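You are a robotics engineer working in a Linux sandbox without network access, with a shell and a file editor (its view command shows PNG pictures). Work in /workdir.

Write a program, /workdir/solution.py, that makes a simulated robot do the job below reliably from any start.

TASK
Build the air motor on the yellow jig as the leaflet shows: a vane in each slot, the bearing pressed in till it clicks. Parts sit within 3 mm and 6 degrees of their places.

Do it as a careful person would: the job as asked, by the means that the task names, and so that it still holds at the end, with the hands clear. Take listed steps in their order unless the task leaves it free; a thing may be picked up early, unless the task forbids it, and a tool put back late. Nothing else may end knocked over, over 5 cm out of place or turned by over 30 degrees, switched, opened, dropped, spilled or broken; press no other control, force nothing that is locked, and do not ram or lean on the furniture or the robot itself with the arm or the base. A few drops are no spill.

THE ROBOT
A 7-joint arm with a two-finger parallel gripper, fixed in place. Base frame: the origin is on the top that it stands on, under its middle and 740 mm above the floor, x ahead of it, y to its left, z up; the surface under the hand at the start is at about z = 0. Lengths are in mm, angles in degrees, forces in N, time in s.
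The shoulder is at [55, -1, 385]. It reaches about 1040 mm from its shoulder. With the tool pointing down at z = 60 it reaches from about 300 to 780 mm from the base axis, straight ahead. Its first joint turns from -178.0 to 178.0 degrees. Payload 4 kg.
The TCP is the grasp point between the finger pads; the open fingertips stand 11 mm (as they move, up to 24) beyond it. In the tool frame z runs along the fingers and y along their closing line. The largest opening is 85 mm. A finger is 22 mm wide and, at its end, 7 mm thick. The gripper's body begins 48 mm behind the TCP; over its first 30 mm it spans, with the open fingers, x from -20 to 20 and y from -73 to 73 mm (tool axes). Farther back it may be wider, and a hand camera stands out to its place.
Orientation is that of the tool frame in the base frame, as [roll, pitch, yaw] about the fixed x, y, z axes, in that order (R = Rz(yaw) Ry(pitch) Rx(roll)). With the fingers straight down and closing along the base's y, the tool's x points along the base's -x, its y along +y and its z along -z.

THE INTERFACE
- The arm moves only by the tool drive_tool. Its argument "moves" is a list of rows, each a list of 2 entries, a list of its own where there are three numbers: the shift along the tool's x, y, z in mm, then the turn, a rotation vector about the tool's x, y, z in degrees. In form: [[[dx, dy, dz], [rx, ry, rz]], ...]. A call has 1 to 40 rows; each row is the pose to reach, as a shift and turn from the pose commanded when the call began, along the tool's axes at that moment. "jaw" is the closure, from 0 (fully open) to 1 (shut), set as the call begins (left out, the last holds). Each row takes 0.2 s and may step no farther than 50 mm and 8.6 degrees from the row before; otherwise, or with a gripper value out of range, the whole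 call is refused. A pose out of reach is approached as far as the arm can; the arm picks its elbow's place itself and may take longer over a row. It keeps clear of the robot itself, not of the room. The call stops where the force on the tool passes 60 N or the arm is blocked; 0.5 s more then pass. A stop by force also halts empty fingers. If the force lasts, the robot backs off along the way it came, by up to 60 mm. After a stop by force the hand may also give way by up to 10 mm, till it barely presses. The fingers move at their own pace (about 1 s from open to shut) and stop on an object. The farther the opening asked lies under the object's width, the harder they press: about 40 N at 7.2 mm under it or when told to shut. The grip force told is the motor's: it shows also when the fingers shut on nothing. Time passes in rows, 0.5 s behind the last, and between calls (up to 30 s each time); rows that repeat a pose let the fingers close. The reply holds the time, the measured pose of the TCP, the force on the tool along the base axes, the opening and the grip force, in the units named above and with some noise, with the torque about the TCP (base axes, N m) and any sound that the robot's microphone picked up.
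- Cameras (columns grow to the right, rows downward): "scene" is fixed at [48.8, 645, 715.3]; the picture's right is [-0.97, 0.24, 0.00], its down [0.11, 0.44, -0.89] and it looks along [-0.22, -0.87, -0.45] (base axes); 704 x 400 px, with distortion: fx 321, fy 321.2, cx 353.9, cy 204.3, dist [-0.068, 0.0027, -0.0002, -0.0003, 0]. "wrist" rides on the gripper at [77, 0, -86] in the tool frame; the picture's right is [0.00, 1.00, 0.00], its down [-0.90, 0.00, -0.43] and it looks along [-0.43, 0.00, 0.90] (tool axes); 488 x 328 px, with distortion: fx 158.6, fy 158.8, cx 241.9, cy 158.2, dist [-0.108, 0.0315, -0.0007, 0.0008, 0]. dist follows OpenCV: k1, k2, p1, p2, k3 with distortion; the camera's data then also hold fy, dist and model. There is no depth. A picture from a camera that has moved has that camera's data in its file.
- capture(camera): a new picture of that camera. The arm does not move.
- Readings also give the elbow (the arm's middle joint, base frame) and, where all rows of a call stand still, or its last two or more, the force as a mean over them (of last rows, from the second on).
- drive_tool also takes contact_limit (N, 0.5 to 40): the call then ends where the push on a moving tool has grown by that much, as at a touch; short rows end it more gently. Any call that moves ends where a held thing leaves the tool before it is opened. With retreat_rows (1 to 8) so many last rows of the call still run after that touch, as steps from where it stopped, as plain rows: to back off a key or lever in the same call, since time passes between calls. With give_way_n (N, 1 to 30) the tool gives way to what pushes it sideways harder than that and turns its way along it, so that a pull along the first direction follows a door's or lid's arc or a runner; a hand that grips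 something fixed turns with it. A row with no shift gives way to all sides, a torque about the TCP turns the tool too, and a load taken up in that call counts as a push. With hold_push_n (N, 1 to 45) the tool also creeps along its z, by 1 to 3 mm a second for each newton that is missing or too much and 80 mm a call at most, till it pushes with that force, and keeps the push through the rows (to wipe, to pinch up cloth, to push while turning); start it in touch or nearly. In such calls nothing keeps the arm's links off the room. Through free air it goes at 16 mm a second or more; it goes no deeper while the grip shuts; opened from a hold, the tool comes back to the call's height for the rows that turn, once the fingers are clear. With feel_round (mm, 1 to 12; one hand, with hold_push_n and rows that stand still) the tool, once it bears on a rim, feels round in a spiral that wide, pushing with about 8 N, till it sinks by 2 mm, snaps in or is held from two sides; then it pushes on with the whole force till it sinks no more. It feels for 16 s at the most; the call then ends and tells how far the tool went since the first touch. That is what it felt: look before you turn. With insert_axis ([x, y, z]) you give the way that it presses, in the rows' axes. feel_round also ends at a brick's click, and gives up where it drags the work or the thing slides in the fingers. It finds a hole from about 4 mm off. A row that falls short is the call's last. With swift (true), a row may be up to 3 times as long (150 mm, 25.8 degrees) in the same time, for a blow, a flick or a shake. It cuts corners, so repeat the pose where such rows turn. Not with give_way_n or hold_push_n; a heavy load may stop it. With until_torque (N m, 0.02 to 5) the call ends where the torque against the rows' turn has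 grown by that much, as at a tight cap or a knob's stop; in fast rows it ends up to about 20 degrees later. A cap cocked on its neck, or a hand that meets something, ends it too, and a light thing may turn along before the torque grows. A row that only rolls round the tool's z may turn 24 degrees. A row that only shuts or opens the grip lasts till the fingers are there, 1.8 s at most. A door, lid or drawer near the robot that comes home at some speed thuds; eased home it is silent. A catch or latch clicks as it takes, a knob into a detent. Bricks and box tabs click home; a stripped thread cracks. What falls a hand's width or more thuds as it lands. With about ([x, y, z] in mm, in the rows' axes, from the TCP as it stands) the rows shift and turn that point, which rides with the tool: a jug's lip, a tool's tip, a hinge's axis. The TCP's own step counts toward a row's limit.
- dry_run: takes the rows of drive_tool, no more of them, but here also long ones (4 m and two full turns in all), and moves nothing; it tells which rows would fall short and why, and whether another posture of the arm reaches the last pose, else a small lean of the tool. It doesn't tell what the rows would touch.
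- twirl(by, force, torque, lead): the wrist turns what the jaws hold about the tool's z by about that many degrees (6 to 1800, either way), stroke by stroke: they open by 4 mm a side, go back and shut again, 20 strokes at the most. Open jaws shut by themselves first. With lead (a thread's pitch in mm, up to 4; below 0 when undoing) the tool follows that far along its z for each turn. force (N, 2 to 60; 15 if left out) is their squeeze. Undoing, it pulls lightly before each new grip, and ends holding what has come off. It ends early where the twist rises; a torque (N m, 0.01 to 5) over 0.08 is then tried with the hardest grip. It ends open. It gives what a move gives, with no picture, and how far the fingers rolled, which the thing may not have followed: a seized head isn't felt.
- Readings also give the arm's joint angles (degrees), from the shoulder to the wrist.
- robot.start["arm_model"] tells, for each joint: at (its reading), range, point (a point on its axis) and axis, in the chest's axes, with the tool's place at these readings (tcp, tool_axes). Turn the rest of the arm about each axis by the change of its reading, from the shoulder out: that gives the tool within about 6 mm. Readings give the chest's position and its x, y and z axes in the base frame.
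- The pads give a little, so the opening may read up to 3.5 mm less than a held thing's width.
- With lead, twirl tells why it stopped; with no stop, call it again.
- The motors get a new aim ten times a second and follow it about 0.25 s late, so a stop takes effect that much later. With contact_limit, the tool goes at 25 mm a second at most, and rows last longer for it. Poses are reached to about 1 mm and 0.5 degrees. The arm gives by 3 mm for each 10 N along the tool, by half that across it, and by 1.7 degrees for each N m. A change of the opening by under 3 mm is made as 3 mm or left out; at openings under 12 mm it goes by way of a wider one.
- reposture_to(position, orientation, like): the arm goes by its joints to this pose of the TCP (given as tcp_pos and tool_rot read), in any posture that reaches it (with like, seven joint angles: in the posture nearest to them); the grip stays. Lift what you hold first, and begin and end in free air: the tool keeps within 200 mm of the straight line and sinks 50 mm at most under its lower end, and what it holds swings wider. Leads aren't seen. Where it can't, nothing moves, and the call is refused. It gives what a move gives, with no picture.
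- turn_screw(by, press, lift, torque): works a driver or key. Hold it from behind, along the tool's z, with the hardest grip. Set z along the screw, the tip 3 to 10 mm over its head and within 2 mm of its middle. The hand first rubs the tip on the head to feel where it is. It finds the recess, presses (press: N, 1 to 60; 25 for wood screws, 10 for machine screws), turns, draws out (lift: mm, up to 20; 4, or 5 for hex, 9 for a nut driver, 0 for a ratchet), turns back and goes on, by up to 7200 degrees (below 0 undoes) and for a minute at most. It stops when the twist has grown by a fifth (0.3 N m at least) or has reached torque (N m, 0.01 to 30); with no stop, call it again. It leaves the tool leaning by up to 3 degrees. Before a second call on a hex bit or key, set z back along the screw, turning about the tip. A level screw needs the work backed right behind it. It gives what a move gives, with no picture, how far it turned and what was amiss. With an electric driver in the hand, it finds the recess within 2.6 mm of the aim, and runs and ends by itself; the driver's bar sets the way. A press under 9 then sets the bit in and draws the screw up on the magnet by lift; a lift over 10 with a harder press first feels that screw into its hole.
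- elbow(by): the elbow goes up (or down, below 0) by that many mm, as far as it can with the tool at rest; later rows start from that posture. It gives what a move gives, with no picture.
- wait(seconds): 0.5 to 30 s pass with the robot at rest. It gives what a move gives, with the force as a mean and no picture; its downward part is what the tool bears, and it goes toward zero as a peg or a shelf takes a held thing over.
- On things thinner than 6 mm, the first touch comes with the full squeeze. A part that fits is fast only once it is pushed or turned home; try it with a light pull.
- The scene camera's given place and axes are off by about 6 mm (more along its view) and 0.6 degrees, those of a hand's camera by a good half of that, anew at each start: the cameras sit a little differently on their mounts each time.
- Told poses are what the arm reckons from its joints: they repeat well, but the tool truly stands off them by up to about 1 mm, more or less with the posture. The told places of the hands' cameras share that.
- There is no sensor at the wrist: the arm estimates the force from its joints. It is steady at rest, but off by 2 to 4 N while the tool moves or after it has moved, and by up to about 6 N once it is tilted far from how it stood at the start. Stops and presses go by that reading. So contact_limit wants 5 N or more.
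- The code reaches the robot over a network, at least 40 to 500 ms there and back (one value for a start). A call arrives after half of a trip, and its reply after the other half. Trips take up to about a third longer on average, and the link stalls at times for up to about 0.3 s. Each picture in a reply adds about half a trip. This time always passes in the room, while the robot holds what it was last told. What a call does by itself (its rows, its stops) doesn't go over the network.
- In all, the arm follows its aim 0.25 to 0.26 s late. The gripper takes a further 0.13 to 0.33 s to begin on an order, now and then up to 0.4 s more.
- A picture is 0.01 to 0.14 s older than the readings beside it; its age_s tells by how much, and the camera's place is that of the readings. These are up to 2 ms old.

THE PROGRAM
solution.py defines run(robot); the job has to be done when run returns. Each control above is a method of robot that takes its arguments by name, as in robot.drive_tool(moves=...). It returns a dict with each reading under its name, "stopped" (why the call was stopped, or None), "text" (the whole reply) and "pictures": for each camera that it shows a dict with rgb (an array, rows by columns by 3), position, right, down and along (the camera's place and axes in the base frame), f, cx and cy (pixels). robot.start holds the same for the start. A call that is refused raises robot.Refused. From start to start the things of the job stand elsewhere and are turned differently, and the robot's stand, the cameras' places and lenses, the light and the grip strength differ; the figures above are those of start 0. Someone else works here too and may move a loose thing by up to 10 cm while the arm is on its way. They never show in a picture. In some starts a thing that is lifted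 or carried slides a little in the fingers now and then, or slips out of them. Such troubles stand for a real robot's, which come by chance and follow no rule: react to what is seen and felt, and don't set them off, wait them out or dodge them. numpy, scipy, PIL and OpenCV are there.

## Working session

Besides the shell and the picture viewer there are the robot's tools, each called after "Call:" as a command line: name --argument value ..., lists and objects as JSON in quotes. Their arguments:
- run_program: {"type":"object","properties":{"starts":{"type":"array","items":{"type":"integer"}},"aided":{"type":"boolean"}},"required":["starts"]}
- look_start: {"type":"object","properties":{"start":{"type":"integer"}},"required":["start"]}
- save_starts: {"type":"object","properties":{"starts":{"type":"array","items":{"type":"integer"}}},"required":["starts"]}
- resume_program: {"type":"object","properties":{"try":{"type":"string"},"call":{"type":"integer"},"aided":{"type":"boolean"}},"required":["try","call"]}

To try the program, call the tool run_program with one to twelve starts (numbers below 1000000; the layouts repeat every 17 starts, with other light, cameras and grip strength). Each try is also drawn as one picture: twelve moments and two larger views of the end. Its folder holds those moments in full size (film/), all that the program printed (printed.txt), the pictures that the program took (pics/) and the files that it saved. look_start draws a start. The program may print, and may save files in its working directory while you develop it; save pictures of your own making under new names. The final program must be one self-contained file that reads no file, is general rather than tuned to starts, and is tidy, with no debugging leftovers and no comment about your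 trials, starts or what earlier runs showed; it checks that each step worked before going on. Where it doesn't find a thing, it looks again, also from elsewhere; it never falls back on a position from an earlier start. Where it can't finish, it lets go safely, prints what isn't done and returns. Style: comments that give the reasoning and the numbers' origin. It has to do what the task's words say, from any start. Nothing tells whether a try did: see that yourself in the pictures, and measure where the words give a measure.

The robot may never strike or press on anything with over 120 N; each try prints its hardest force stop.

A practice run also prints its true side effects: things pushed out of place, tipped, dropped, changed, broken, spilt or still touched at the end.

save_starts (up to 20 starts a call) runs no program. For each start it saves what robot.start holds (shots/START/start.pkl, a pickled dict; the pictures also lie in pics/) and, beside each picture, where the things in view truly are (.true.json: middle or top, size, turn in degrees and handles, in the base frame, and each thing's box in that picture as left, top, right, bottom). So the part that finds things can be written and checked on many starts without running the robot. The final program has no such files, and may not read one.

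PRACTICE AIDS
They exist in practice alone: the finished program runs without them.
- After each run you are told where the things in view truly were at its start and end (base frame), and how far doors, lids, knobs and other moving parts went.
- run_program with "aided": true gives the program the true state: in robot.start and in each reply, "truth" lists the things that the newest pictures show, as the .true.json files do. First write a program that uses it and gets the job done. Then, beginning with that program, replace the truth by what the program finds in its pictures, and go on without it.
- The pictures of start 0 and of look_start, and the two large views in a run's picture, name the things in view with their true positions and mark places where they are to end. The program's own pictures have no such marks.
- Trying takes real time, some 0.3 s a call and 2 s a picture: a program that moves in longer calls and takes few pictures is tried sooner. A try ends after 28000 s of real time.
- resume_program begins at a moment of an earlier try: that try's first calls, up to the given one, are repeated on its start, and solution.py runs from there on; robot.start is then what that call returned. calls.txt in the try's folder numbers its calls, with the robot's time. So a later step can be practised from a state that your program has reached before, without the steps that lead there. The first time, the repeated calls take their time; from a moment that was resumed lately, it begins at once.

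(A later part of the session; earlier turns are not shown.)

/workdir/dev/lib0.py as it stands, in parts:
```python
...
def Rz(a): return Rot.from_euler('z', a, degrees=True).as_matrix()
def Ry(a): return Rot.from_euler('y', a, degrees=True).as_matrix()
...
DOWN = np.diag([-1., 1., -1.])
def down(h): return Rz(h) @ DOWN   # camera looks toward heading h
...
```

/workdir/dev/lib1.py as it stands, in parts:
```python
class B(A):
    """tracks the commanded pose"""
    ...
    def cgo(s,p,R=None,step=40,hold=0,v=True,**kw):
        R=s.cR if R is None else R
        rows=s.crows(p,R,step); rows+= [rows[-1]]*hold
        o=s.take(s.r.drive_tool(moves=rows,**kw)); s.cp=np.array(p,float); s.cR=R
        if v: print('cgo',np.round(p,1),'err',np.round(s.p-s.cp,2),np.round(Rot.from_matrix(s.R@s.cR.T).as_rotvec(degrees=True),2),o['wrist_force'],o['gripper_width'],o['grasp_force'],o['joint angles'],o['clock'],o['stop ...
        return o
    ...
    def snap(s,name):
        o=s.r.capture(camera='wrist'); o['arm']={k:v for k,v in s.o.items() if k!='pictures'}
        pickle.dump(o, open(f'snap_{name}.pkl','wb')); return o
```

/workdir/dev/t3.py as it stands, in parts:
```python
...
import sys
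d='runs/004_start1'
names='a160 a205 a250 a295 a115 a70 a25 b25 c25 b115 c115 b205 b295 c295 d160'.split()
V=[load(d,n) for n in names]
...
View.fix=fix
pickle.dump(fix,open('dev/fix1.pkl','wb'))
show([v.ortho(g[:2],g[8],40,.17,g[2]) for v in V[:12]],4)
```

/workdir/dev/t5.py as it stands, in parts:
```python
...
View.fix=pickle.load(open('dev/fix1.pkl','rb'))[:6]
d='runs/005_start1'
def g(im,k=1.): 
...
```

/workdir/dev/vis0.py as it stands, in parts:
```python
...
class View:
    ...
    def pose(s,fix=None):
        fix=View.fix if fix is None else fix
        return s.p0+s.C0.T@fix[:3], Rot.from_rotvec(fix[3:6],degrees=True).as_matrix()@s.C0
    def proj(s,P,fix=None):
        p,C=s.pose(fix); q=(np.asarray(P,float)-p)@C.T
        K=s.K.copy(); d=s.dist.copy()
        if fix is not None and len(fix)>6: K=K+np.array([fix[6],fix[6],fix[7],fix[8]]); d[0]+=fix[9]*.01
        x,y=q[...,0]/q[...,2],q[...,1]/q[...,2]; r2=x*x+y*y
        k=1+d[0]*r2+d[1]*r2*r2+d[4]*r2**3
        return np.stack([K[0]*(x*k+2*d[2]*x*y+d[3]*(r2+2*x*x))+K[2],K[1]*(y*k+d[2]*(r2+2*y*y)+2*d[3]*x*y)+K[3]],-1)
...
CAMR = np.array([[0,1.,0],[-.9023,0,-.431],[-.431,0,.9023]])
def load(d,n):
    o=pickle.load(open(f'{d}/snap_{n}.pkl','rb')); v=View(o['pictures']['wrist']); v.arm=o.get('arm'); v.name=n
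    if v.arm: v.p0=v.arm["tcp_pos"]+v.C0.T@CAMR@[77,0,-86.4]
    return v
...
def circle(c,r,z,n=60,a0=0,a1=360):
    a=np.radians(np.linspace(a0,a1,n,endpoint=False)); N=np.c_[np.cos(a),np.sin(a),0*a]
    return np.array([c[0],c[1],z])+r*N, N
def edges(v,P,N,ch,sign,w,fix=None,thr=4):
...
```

View /workdir/dev/m.png

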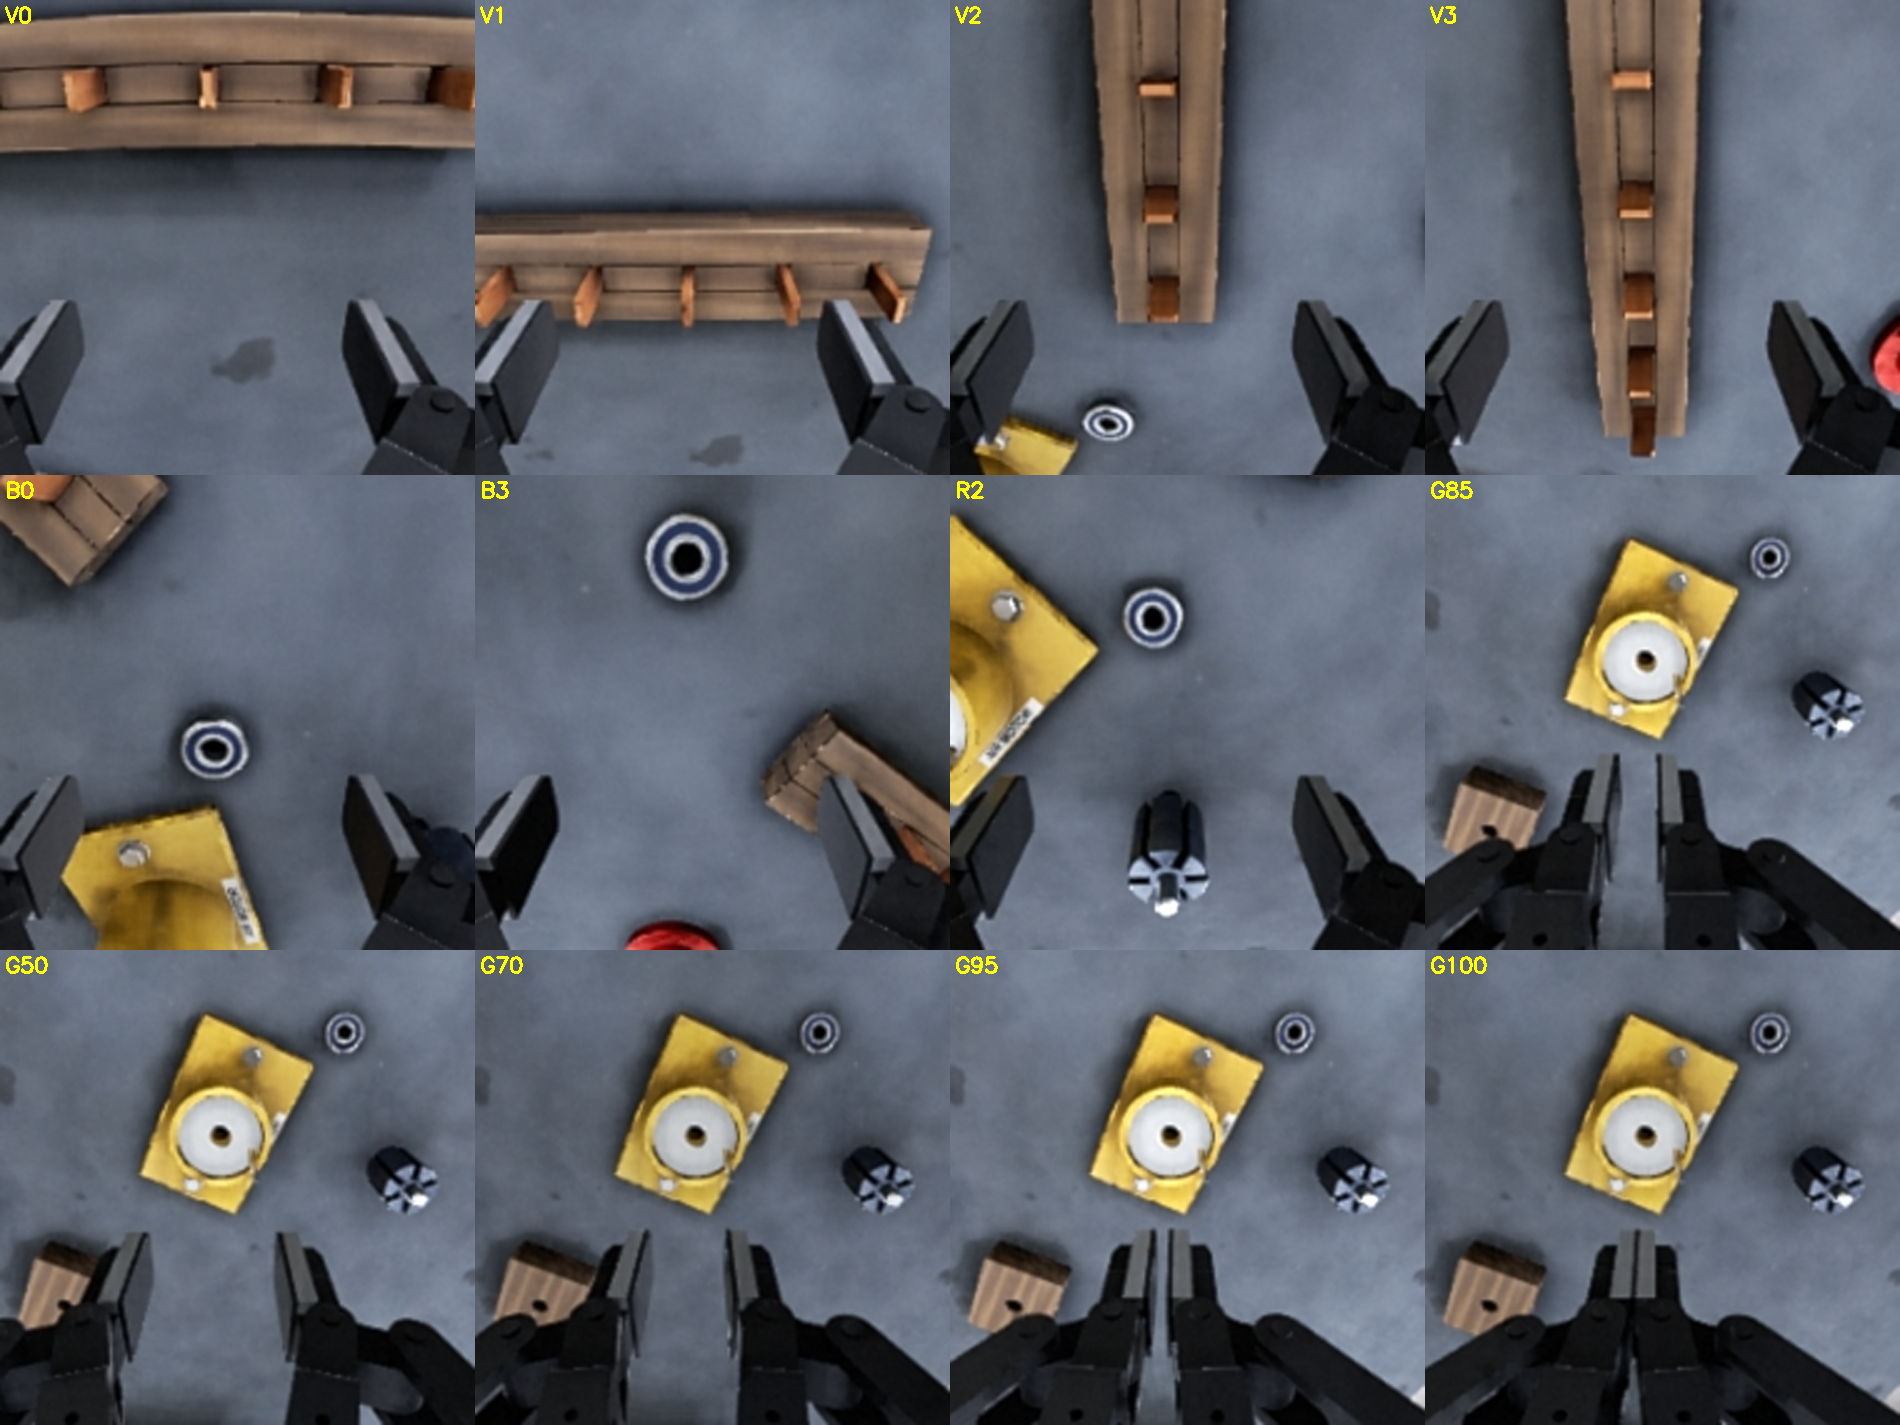

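```bash
cd /workdir && cat > dev/t6.py <<'E'
from vis0 import *
View.fix=pickle.load(open('dev/fix1.pkl','rb'))[:6]
d='runs/005_start1'
def circfit(V,x0,ch,sg,side=None,w=(2,1.2,1.2),n=60,fixz=False):
    x=np.array(x0,float)
    for ww in w:
        O=[]
        for v in V:
            P,N=circle(x,x[2],x[3],n); q,nn,ok=edges(v,P,N,ch,sg,ww)
            to=v.pose()[0]-P; f=(to*N).sum(1)/to[:,2]
            if side=='near': ok&=f>0
            if side=='far': ok&=f<0
            uv=v.proj(P); ok&=(uv[:,1]<172)|((abs(uv[:,0]-237)<52)&(uv[:,1]<240))
            O.append((q,nn,ok))
        f=lambda y: np.concatenate([((v.proj(circle(y,y[2],y[3],n)[0])-q)*nn).sum(1)[ok] for v,(q,nn,ok) in zip(V,O)]+[[(y[3]-x0[3])*(100 if fixz else .01)]])
        s=least_squares(f,x,loss='cauchy',f_scale=.3); x=s.x
    return np.round(x,2),len(s.fun),round(np.median(abs(s.fun))*1.48,2)
E=[load(d,f'E{i}') for i in range(6)]; C=[load(d,f'C{i}') for i in range(6)]; R=[load(d,f'R{i}') for i in range(6)]; B=[load(d,f'B{i}') for i in range(4)]
print('plate out far',circfit(E,(542,-484,27,7),'red',-1,'far'))
print('plate out near',circfit(E,(542,-484,27,1),'red',-1,'near'))
print('plate hole',circfit(E,(542,-484,5,7),'r',1,n=24))
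print('plate dowel',circfit(E,(560.8,-470.8,2.3,7),'r',1,n=16))
print('boss in',circfit(E,(542,-484,13.5,15),'r',1))
print('boss out',circfit(E,(542,-484,16.5,15),'r',-1))
print('cyl out',circfit(C,(482.7,52,27,38),'grey',-1))
print('cyl in',circfit(C,(483.2,54,21,38),'grey',1))
print('cyl floor',circfit(C,(483.2,54,21,0),'grey',1,'far'))
print('cyl dowel',circfit(C,(476.6,29.8,2.3,38),'grey',1,n=16))
print('rotor',circfit(R,(380.8,-291.3,18,62),'grey',0))
print('shaft',circfit(R,(380.8,-291.3,5,76),'grey',-1,n=24))
print('bear out',circfit(B,(483,-285,13,8),'grey',-1))
print('bear 2',circfit(B,(483,-285,11,8),'r',1,w=(1.2,1,1)))
print('bear 3',circfit(B,(483,-285,7,8),'r',-1,w=(1.2,1,1)))
print('bear in',circfit(B,(483,-285,5,8),'r',1,w=(1.2,1,1)))
# pin: ortho in vertical plane
d4='runs/004_start1'
def side(v,c,half,z0,z1,res):
    to=np.array(c)[:2]-v.pose()[0][:2]; to/=np.linalg.norm(to); t=np.array([to[1],-to[0]])
    S,Z=np.meshgrid(np.arange(-half,half,res),np.arange(z1,z0,-res)); P=np.stack([c[0]+S*t[0],c[1]+S*t[1],Z],-1)
    uv=v.proj(P).astype(np.float32); im=cv2.remap(v.rgb,uv[...,0],uv[...,1],cv2.INTER_CUBIC)
    for z in range(int(np.ceil(z0/5)*5),z1,5): im[min(int((z1-z)/res),len(im)-1),:10 if z%10==0 else 4]=(0,255,0)
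    for k in (-2,2): im[::6,int((half+k)/res)]=(0,255,0)
    return im
pin=np.array([452.43,-183.87])+23*np.array([-.7071,-.7071])
L=[side(load(d4,n),pin,10,40,105,1/9) for n in ('a160','a205','a250','a115','c25','c115','c295','a25')]
L+=[side(R[i],(380.8,-291.3),22,-8,90,65/9/98)[:585] for i in (2,)]
cv2.imwrite('dev/m.png',np.hstack(L)[:,:,::-1].clip(0,255).astype(np.uint8))
# finger tips
for j in (0,30,50,70,85,95,100):
    v=load(d,f'G{j}'); w=v.arm['gripper_width']; Rt=v.C0.T@CAMR; p=np.array(v.arm['tcp_pos'])
    z=np.arange(0,40,.1); out=[]
    for sgn in(-1,1):
        uv=v.proj(p+np.c_[z*0+11,z*0+sgn*(w/2+3),z]@Rt.T); pr=ndi.map_coordinates(v.ch['b'],[uv[:,1],uv[:,0]],order=3); g=np.gradient(pr); out.append(round(z[np.abs(g).argmax()],1))
    print(j,w,out, round(24.2-57.15*(1-np.cos(np.arcsin((w/2-5.4)/57.15))),1))
E
python3 dev/t6.py
```

```text
plate out far (array([ 541.91, -484.23,   26.97,    9.46]), 266, np.float64(0.19))
plate out near (array([ 541.68, -484.33,   26.97,    8.2 ]), 87, np.float64(0.17))
plate hole (array([ 541.94, -484.23,    4.95,    9.93]), 144, np.float64(0.2))
plate dowel (array([ 560.56, -471.  ,    2.19,    9.85]), 91, np.float64(0.27))
boss in (array([ 541.53, -484.44,   13.33,   17.03]), 349, np.float64(0.35))
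boss out (array([ 541.78, -484.33,   16.35,   17.51]), 327, np.float64(0.37))
cyl out (array([482.75,  52.14,  26.69,  41.14]), 355, np.float64(0.39))
cyl in (array([483.07,  54.63,  20.97,  40.74]), 343, np.float64(0.4))
cyl floor (array([483.27,  54.63,  20.91,   3.52]), 216, np.float64(0.18))
cyl dowel (array([476.78,  30.35,   2.4 ,  40.93]), 93, np.float64(0.45))
rotor (array([ 381.04, -291.62,   17.51,   62.69]), 286, np.float64(0.42))
shaft (array([ 381.31, -291.59,    4.96,   77.09]), 110, np.float64(0.41))
bear out (array([ 483.  , -285.11,   12.92,   10.38]), 241, np.float64(0.29))
bear 2 (array([ 483.11, -285.1 ,   10.72,   10.8 ]), 241, np.float64(0.19))
bear 3 (array([ 483.1 , -285.09,    7.59,   10.8 ]), 241, np.float64(0.16))
bear in (array([ 482.99, -285.28,    5.19,   10.41]), 241, np.float64(0.28))
0 85.3 [np.float64(5.0), np.float64(4.4)] 10.4
30 59.2 [np.float64(12.5), np.float64(12.4)] 18.8
50 42.4 [np.float64(15.5), np.float64(15.5)] 22.0
70 25.2 [np.float64(16.4), np.float64(17.0)] 23.7
85 12.4 [np.float64(38.7), np.float64(29.0)] 24.2
95 4.4 [np.float64(39.1), np.float64(30.7)] 24.1
100 0.0 [np.float64(37.7), np.float64(31.9)] 23.9
```

View /workdir/dev/m.png

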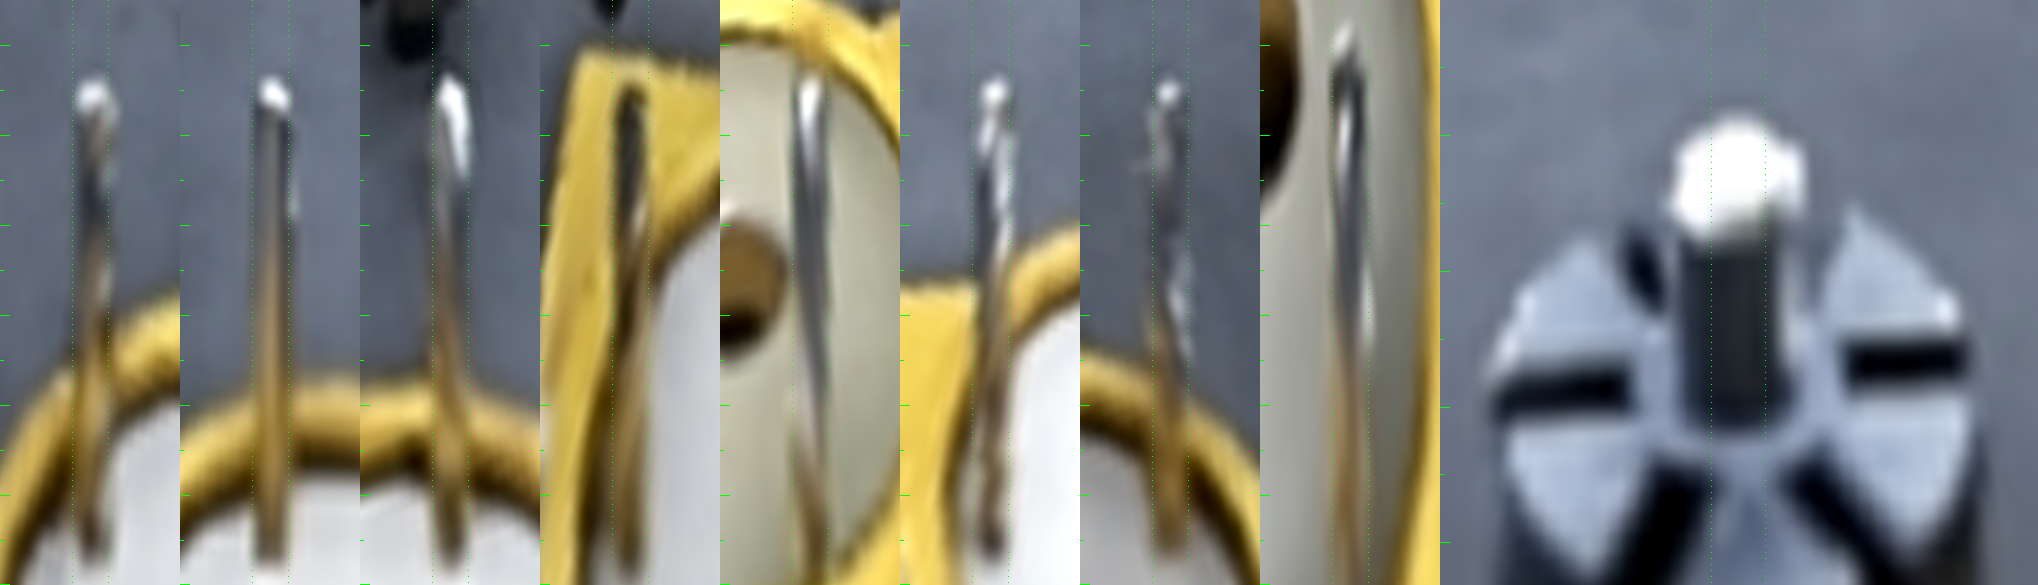

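```bash
cd /workdir && cat dev/lib0.py dev/lib1.py > solution.py; cat >> solution.py <<'E'
def U(h): return np.array([np.cos(np.radians(h)),np.sin(np.radians(h)),0])
def hand(h,t=0): return Rz(h)@Ry(t)@DOWN
def run(robot):
    a = B(robot)
    J=np.array([452.5,-183.8,0.])
    a.cgo(J+[0,0,260],down(-100),v=False)
    a.cgo(J+[0,0,130],down(135),v=False)
    def touch(name,xy,z0,z1,jaw,step=1.0,verbose=False):
        a.cgo([a.cp[0],a.cp[1],135],v=False); a.cgo([xy[0],xy[1],135],jaw=jaw,v=False); a.cgo([xy[0],xy[1],z0],hold=2,v=False)
        f0=a.o['wrist_force']
        o=a.cgo([xy[0],xy[1],z1],step=step,contact_limit=6,v=False)
        print(name,'f0',f0,o['tcp_pos'],o['wrist_force'],o['gripper_width'],o['stopped'])
        if verbose: print(o['text'])
        a.cp=a.p.copy()
        o=a.cgo(a.cp,hold=2,v=False); print('   still',o['tcp_pos'],o['wrist_force'],o.get('mean force'))
        if verbose:
            for k in range(3):
                o=a.cgo(a.cp-[0,0,1],hold=2,v=False); print('   deeper',np.round(a.cp,1),o['tcp_pos'],o.get('mean force'))
        o=a.cgo(a.cp+[0,0,15],hold=2,v=False); print('   up',np.round(a.cp,1),o['tcp_pos'],o.get('mean force'))
    T=(540,-110)
    touch('table open',T,25,0,0,verbose=True)
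    touch('table 54',T,30,0,1-54/85)
    touch('table 26',T,30,0,1-26/85)
    touch('table 10',T,30,0,1-10/85)
    touch('table shut',T,30,0,1,verbose=True)
    touch('table shut step3',T,30,0,1,step=3)
    touch('base',J+U(-45)*52+U(45)*27,40,15,1)
    touch('plate',J+U(45)*10,75,50,1)
    touch('rim',J+U(45)*32,78,55,1)
    touch('pin',J-U(45)*23+U(-45)*0+U(45)*3.5,122,100,1)
    a.cgo(J+[0,0,130],jaw=0)
    for i,(h,t,off,z) in enumerate([(135,30,0,125),(135,-20,0,130),(225,30,0,125),(225,-20,-20,130),(315,30,0,125),(45,30,0,125),(45,45,20,125),(135,0,60,115),(225,0,0,115),(315,0,-20,115),(45,0,0,115),(135,0,0,200)]):
        if abs(h-getattr(a,'h',135))>100: a.cgo(J+[0,0,135],hand((h+a.h)/2),v=False)
        a.h=h
        a.cgo(J+U(h)*off+[0,0,z],hand(h,t),hold=1); a.snap(f't{i}')
E
```

```text
(no output)
```

Call:
run_program --starts '[1]'

```text
start 1: the program ran to its end; ended at 149 s after 95 calls; force stops 0; side effects: none; picture: runs/006_start1/film.png
truly, at the start (base frame, mm): slotted rotor middle [381.0, -291.0, 38.0], turned -26.0 degrees; motor cylinder middle [483.0, 52.0, 19.0], turned -14.0 degrees; fibre vane middle [565.0, -343.0, 25.0], turned 73.0 degrees; fibre vane middle [599.0, -354.0, 25.0], turned 73.0 degrees; fibre vane middle [634.0, -364.0, 25.0], turned 73.0 degrees; fibre vane middle [668.0, -374.0, 25.0], turned 73.0 degrees; fibre vane middle [703.0, -384.0, 25.0], turned 73.0 degrees; fibre vane middle [737.0, -395.0, 25.0], turned 73.0 degrees; end plate middle [542.0, -484.0, 8.0], turned 125.0 degrees; rotor bearing middle [483.0, -285.0, 4.0], turned -175.0 degrees; leaflet middle [755.0, 3.0, 133.0], turned -45.0 degrees; rotor block middle [354.0, 0.0, 15.0], turned -45.0 degrees
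truly, at the end (base frame, mm): slotted rotor middle [381.0, -291.0, 38.0], turned -26.0 degrees; motor cylinder middle [483.0, 52.0, 19.0], turned -14.0 degrees; fibre vane middle [565.0, -343.0, 25.0], turned 73.0 degrees; rotor bearing middle [483.0, -285.0, 4.0], turned -175.0 degrees; rotor block middle [354.0, 0.0, 15.0], turned -45.0 degrees; vane rack middle [651.0, -369.0, 10.0], turned -17.0 degrees; leaflet middle [755.0, 3.0, 133.0], turned -45.0 degrees
row's line, as far along as the tool got
   still [475.4, -161.2, 70.8] [0.2, 0.6, 1.3] [0.07, 0.76, 1.48]
   up [ 475.3 -161.1   85.8] [475.3, -161.4, 85.9] [0.69, -0.18, -0.99]
pin f0 [0.4, -0.2, 0.4] [438.3, -197.9, 116.0] [0.0, -1.2, 0.6] 0.0 stopped in row 11: the force on the tool changed by as much as was asked; the commanded pose now lies on the row's line, as far along as the tool got
   still [438.5, -198.0, 116.0] [0.0, -1.2, 0.2] [0.04, -1.2, 0.24]
   up [ 438.3 -197.9  131. ] [438.2, -197.7, 131.1] [-0.07, -1.1, -0.51]
cgo [ 452.5 -183.8  130. ] err [ 0.1  0.3 -0.2] [ 0.14 -0.   -0.  ] [0.7, -0.6, -0.3] 65.5 0.0 [-24.8, 39.9, 0.7, 108.7, -0.9, 31.5, -18.9] 104.5 None
cgo [ 452.5 -183.8  125. ] err [-0.3  0.3  0. ] [ 0.19 -0.05 -0.  ] [-0.3, -0.3, -1.3] 84.8 0.1 [0.8, 41.4, 21.5, 136.7, -3.7, -21.9, -28.8] 106.2 None
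cgo [ 452.5 -183.8  130. ] err [-0.4 -0.1  0.3] [ 0.06 -0.2  -0.07] [1.8, 0.4, 0.6] 84.8 0.0 [-31.9, 50.3, -4.6, 87.8, -2.5, 61.1, -15.1] 108.5 None
cgo [ 452.5 -183.8  125. ] err [ 0.1 -0.5  0. ] [-0.12 -0.12 -0.1 ] [-0.5, 0.4, -0.3] 84.8 0.1 [-77.6, 57.1, -48.5, 113.4, 23.7, 22.9, 68.9] 112.0 None
cgo [ 466.6 -169.7  130. ] err [0.66 0.46 0.1 ] [-0.21  0.08 -0.17] [0.2, -1.1, 0.6] 84.8 0.1 [-19.4, 47.7, -13.2, 96.7, 32.9, 53.8, 30.4] 114.2 None
cgo [ 452.5 -183.8  125. ] err [ 0.2  0.  -0.2] [ 0.13  0.01 -0.15] [0.3, 0.9, 0.7] 84.8 0.0 [-53.7, 69.1, -50.5, 75.0, 32.6, 82.3, 137.7] 117.6 None
cgo [ 452.5 -183.8  125. ] err [ 0.1  0.1 -0.3] [ 0.   0.  -0.1] [0.8, -0.4, 0.5] 84.8 0.1 [21.7, 62.2, 53.3, 95.2, -23.1, 56.0, -101.7] 126.2 None
cgo [ 466.6 -169.7  125. ] err [-0.24  0.66  0.2 ] [-0.05 -0.05 -0.03] [1.3, -0.8, -0.1] 84.8 0.0 [26.7, 73.1, 56.6, 82.5, -17.3, 70.4, -111.8] 127.4 None
cgo [ 410.1 -141.4  115. ] err [-0.17 -0.33 -0.1 ] [-0.   0.   0.1] [1.0, 0.0, -0.1] 84.8 0.0 [-20.4, 38.1, 2.5, 119.9, -4.1, 22.2, -18.8] 130.8 None
cgo [ 452.5 -183.8  115. ] err [-0.6  0.5  0.1] [-0.14 -0.    0.1 ] [-0.6, 0.2, 0.4] 84.8 0.1 [-39.1, 44.0, -20.6, 108.7, 27.6, 32.1, 45.3] 134.1 None
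cgo [ 438.4 -169.7  115. ] err [-0.26 -0.34  0.  ] [ 0.14 -0.14  0.2 ] [1.8, 0.0, 0.2] 84.8 0.0 [-52.7, 49.9, -43.1, 111.7, 53.1, 40.6, 111.6] 137.3 None
cgo [ 452.5 -183.8  115. ] err [ 0.1  0.6 -0.4] [-0.   -0.14 -0.2 ] [1.8, 0.1, 0.9] 84.8 0.1 [-8.7, 43.4, 24.4, 110.0, -31.4, 33.2, -81.3] 145.6 None
cgo [ 452.5 -183.8  200. ] err [-0.4 -0.1  0.3] [ 0.   -0.28  0.2 ] [0.6, 0.2, -0.9] 84.8 0.1 [-23.2, 31.6, 3.1, 106.3, -2.6, 42.0, -17.0] 148.9 None
```

```bash
cd /workdir && head -60 runs/006_start1/printed.txt | cut -c1-200
```

```text
table open f0 [-0.3, 1.1, 0.5] [540.4, -109.9, 10.9] [0.0, 0.4, 0.0] 85.3 stopped in row 19: the force on the tool changed by as much as was asked; the commanded pose now lies on the row's line, as fa
clock: 16.2
tcp_pos: [540.4, -109.9, 10.9]
tool_rot: [-179.9, -0.1, -45.0]
wrist_force: [0.0, 0.4, 0.0]
ft_torque: [0.03, -0.13, 0.09]
gripper_width: 85.3
grasp_force: 0.4
joint angles: [-15.4, 58.6, -3.7, 96.2, 7.4, 25.3, -38.2]
elbow: [405.0, -101.0, 603.8]
joints allow a turn about the tool's z of: [190.0, -260.0]
chest position: [0.2, -0.1, 384.8]
chest axes: [[1.0, 0.0, 0.0], [0.0, 1.0, 0.0], [0.0, 0.0, 1.0]]
stopped in row 19: the force on the tool changed by as much as was asked; the commanded pose now lies on the row's line, as far along as the tool got
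   still [540.5, -110.0, 10.9] [0.1, 0.4, -0.3] [0.11, 0.45, -0.3]
   deeper [ 540.4 -109.9    9.9] [540.6, -110.0, 10.8] [-0.09, 0.55, 1.44]
   deeper [ 540.4 -109.9    8.9] [540.6, -110.0, 10.8] [-0.82, 0.66, 3.92]
   deeper [ 540.4 -109.9    7.9] [540.6, -110.0, 10.8] [-1.45, 0.8, 6.0]
   up [ 540.4 -109.9   22.9] [540.3, -110.6, 22.8] [-0.16, 0.23, -1.56]
table 54 f0 [-0.3, -0.2, -1.2] [539.5, -110.3, 20.4] [0.1, 0.5, 0.2] 54.4 stopped in row 13: the force on the tool changed by as much as was asked; the commanded pose now lies on the row's line, as fa
   still [539.8, -110.3, 20.4] [0.2, 0.4, -0.1] [0.22, 0.43, -0.07]
   up [ 539.5 -110.3   35.4] [539.8, -110.2, 35.3] [-0.09, 0.38, -0.42]
table 26 f0 [0.7, 0.1, -0.6] [539.7, -109.9, 23.7] [0.1, 0.7, 0.1] 26.5 stopped in row 10: the force on the tool changed by as much as was asked; the commanded pose now lies on the row's line, as far 
   still [539.8, -110.0, 23.7] [0.3, 0.7, -0.2] [0.33, 0.68, -0.16]
   up [ 539.7 -109.9   38.7] [540.2, -109.7, 38.8] [-0.46, 0.87, -1.13]
table 10 f0 [0.0, 0.3, 1.3] [540.5, -109.9, 24.4] [0.6, 0.4, 1.4] 10.5 stopped in row 10: the force on the tool changed by as much as was asked; the commanded pose now lies on the row's line, as far a
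   still [540.5, -109.9, 24.4] [0.7, 0.4, 1.3] [0.65, 0.43, 1.24]
   up [ 540.5 -109.9   39.4] [540.5, -110.0, 39.4] [-1.27, -0.4, -1.41]
table shut f0 [-0.5, -0.2, -0.6] [539.5, -110.5, 23.9] [-0.8, 0.8, 0.6] 0.0 stopped in row 10: the force on the tool changed by as much as was asked; the commanded pose now lies on the row's line, as 
clock: 56.2
tcp_pos: [539.5, -110.5, 23.9]
tool_rot: [-179.9, 0.0, -45.0]
wrist_force: [-0.8, 0.8, 0.6]
ft_torque: [-0.18, -0.09, 0.22]
gripper_width: 0.0
grasp_force: 32.8
joint angles: [-13.9, 56.9, -1.1, 96.8, 1.9, 26.3, -33.4]
elbow: [401.2, -90.1, 615.0]
joints allow a turn about the tool's z of: [190.0, -260.0]
chest position: [0.2, -0.1, 384.8]
chest axes: [[1.0, 0.0, 0.0], [0.0, 1.0, 0.0], [0.0, 0.0, 1.0]]
stopped in row 10: the force on the tool changed by as much as was asked; the commanded pose now lies on the row's line, as far along as the tool got
   still [539.6, -110.5, 23.9] [-0.8, 0.6, 0.3] [-0.8, 0.79, 0.35]
   deeper [ 539.5 -110.5   22.9] [539.6, -110.5, 23.9] [-1.46, 0.92, 2.6]
   deeper [ 539.5 -110.5   21.9] [539.6, -110.5, 23.9] [-2.15, 1.06, 4.78]
   deeper [ 539.5 -110.5   20.9] [539.6, -110.5, 23.9] [-2.82, 1.23, 6.86]
   up [ 539.5 -110.5   35.9] [540.1, -110.2, 35.4] [0.36, 0.36, -0.02]
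table shut step3 f0 [-0.4, -1.1, -0.1] [540.6, -109.7, 23.8] [0.4, -0.2, 0.9] 0.0 stopped in row 4: the force on the tool changed by as much as was asked; the commanded pose now lies on the row's line
   still [540.6, -109.7, 23.8] [0.5, -0.3, 0.5] [0.53, -0.27, 0.51]
   up [ 540.6 -109.7   38.8] [540.6, -109.5, 39.3] [0.12, 0.07, -1.6]
base f0 [0.1, 0.0, -0.8] [507.8, -201.3, 31.8] [-0.1, 1.1, 0.6] 0.0 stopped in row 12: the force on the tool changed by as much as was asked; the commanded pose now lies on the row's line, as far alon
   still [507.9, -201.4, 31.8] [-0.1, 1.0, 0.3] [-0.15, 1.05, 0.53]
   up [ 507.8 -201.3   46.8] [508.3, -201.4, 47.0] [0.68, 0.02, -0.91]
plate f0 [0.7, 0.4, 0.4] [460.1, -176.9, 65.9] [0.1, -0.5, 1.8] 0.0 stopped in row 13: the force on the tool changed by as much as was asked; the commanded pose now lies on the row's line, as far alon
   still [460.2, -177.0, 65.9] [0.4, -0.6, 1.6] [0.34, -0.62, 1.62]
   up [ 460.1 -176.9   80.9] [460.0, -176.5, 80.6] [-0.53, 0.27, -0.06]
rim f0 [0.5, 0.4, 1.0] [475.3, -161.1, 70.8] [0.0, 0.7, 1.5] 0.0 stopped in row 11: the force on the tool changed by as much as was asked; the commanded pose now lies on the row's line, as far along a
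   still [475.4, -161.2, 70.8] [0.2, 0.6, 1.3] [0.07, 0.76, 1.48]
   up [ 475.3 -161.1   85.8] [475.3, -161.4, 85.9] [0.69, -0.18, -0.99]
pin f0 [0.4, -0.2, 0.4] [438.3, -197.9, 116.0] [0.0, -1.2, 0.6] 0.0 stopped in row 11: the force on the tool changed by as much as was asked; the commanded pose now lies on the row's line, as far alon
```

```bash
cd /workdir && cat > dev/t7.py <<'E'
from vis0 import *
import sys
V=[load('runs/004_start1',n) for n in 'a160 a205 a250 a295 a115 a70 a25 b25 c25 b115 c115 b205 b295 c295 d160'.split()]+[load('runs/006_start1',f't{i}') for i in range(12)]
kinds=[('baseY','yellow',-1),('baseR','r',-1),('rinY','yellow',1),('plY','yellow',1),('routR','r',-1),('routY','yellow',-1),('holeB','b',1),('holeG','grey',1),('plB','b',-1)]
g0={'baseY':[65,8],'baseR':[65,8],'rinY':[28,47],'plY':[28,42],'routR':[33,47],'routY':[33,47],'holeB':[7,42],'holeG':[7,42],'plB':[27.5,42]}
def model(x):
    c=np.array([x[0],x[1],0]); yaw=x[2]; out=[]
    u=np.array([np.cos(np.radians(yaw)),np.sin(np.radians(yaw)),0]); w=np.cross([0,0,1],u)
    for k,(name,ch,sg) in enumerate(kinds):
        r,z=x[10+2*k:12+2*k]
        if name[:4]=='base':
            a,b=r,r-x[3]
            P=np.vstack([c+N*h+T*np.linspace(-.9,.9,16)[:,None]*l+[0,0,z] for N,T,h,l in((u,w,a,b),(-u,w,a,b),(w,u,b,a),(-w,u,b,a))]); N=np.repeat([u,-u,w,-w],16,0)
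        else: P,N=circle(c,r,z,24 if r<10 else 48)
        out.append((P,N))
    return out
def visible(x,v,P,N,kind):
    to=v.pose()[0]-P; facing=(to*N).sum(1)/to[:,2]
    if kind[:4]=='base':
        ok=facing<0.02
        for z in (20,30,47):
            Q=P+to*((z-8)/to[:,2])[:,None]; ok&=np.hypot(*(Q[:,:2]-x[:2]).T)>36
    elif kind[:3]=='rin': ok=facing>0.1
    elif kind[:2]=='pl': ok=facing<-0.1
    elif kind[:4]=='rout':
        Q=P+to*((8-47)/to[:,2])[:,None]-[x[0],x[1],0]; a=np.radians(x[2]); qu=Q[:,0]*np.cos(a)+Q[:,1]*np.sin(a); qw=-Q[:,0]*np.sin(a)+Q[:,1]*np.cos(a)
        ok=(facing<0)&((abs(qu)>68)|(abs(qw)>45))
    else: ok=np.ones(len(P),bool)
    uv=v.proj(P); ok&=(uv[:,1]<172)|((abs(uv[:,0]-238)<52)&(uv[:,1]<240))
    return ok
x=np.r_[452.5,-183.8,-45,23,5.3,2.4,-5,.2,-.3,0,np.ravel([g0[k[0]] for k in kinds])]
for it,w in enumerate((3,2,1.5,1.5)):
    View.fix=x[4:10]; obs=[]; M=model(x)
    for v in V:
        o=[]
        for (P,N),(name,ch,sg) in zip(M,kinds):
            q,n,ok=edges(v,P,N,ch,sg,w); o.append((q,n,ok&visible(x,v,P,N,name)))
        obs.append(o)
    def res(x,split=False):
        r=[]; PP=np.vstack([m[0] for m in model(x)])
        for v,o in zip(V,obs):
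            uv=v.proj(PP,x[4:10]); k=0; rr=[]
            for (q,n,ok) in o: rr.append((((uv[k:k+len(q)]-q)*n).sum(1))[ok]); k+=len(q)
            r.append(rr)
        return r if split else np.concatenate([np.concatenate(a) for a in r])
    s=least_squares(res,x,loss='cauchy',f_scale=.3); x=s.x
print(np.round(x[:10],2),'tool',np.round(CAMR.T@x[4:7],2))
r=res(x,True)
for k,kk in enumerate(kinds):
    a=np.concatenate([q[k] for q in r]); print(kk[0],np.round(x[10+2*k:12+2*k],2),len(a),round(np.median(abs(a))*1.48,2), 'view-medians sd',round(np.std([np.median(q[k]) for q in r if len(q[k])>5]),2))
pickle.dump(x[4:10],open('dev/fix1.pkl','wb'))
E
python3 dev/t7.py; python3 dev/t6.py
```

```text
[ 4.5235e+02 -1.8387e+02 -4.4900e+01  2.3070e+01  5.4300e+00  2.4000e+00
 -5.3600e+00  3.0000e-01 -3.1000e-01 -1.0000e-02] tool [ 0.14  5.43 -5.87]
baseY [65.46  5.94] 1170 0.24 view-medians sd 0.08
baseR [65.22  6.17] 1181 0.28 view-medians sd 0.09
rinY [27.6  45.93] 267 0.25 view-medians sd 0.14
plY [27.43 45.01] 725 0.33 view-medians sd 0.16
routR [32.88 47.4 ] 187 0.21 view-medians sd 0.16
routY [32.85 47.43] 189 0.21 view-medians sd 0.15
holeB [ 6.79 41.77] 643 0.41 view-medians sd 0.17
holeG [ 6.8  41.77] 638 0.41 view-medians sd 0.18
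plB [26.7  43.51] 726 0.26 view-medians sd 0.11
plate out far (array([ 541.94, -484.22,   26.99,    7.3 ]), 266, np.float64(0.17))
plate out near (array([ 541.71, -484.36,   27.09,    6.31]), 96, np.float64(0.26))
plate hole (array([ 541.98, -484.25,    4.97,    7.7 ]), 145, np.float64(0.19))
plate dowel (array([ 560.63, -470.98,    2.2 ,    7.68]), 91, np.float64(0.26))
boss in (array([ 541.55, -484.45,   13.37,   14.83]), 342, np.float64(0.34))
boss out (array([ 541.79, -484.34,   16.39,   15.28]), 334, np.float64(0.38))
cyl out (array([482.8 ,  52.12,  26.69,  39.05]), 347, np.float64(0.38))
cyl in (array([483.1 ,  54.65,  21.01,  38.53]), 347, np.float64(0.45))
cyl floor (array([483.29,  54.67,  20.91,   1.4 ]), 215, np.float64(0.18))
cyl dowel (array([476.64,  30.18,   2.35,  38.62]), 90, np.float64(0.43))
rotor (array([ 381.12, -291.59,   17.54,   60.67]), 289, np.float64(0.42))
shaft (array([ 381.31, -291.54,    4.98,   74.97]), 112, np.float64(0.36))
bear out (array([ 482.96, -285.06,   12.93,    8.18]), 241, np.float64(0.3))
bear 2 (array([ 483.06, -285.07,   10.74,    8.53]), 241, np.float64(0.18))
bear 3 (array([ 483.05, -285.05,    7.6 ,    8.55]), 241, np.float64(0.17))
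bear in (array([ 482.95, -285.26,    5.21,    8.18]), 241, np.float64(0.28))
0 85.3 [np.float64(7.3), np.float64(6.8)] 10.4
30 59.2 [np.float64(14.7), np.float64(14.7)] 18.8
50 42.4 [np.float64(17.8), np.float64(17.8)] 22.0
70 25.2 [np.float64(18.6), np.float64(19.4)] 23.7
85 12.4 [np.float64(39.9), np.float64(31.2)] 24.2
95 4.4 [np.float64(38.5), np.float64(33.0)] 24.1
100 0.0 [np.float64(39.9), np.float64(34.2)] 23.9
```

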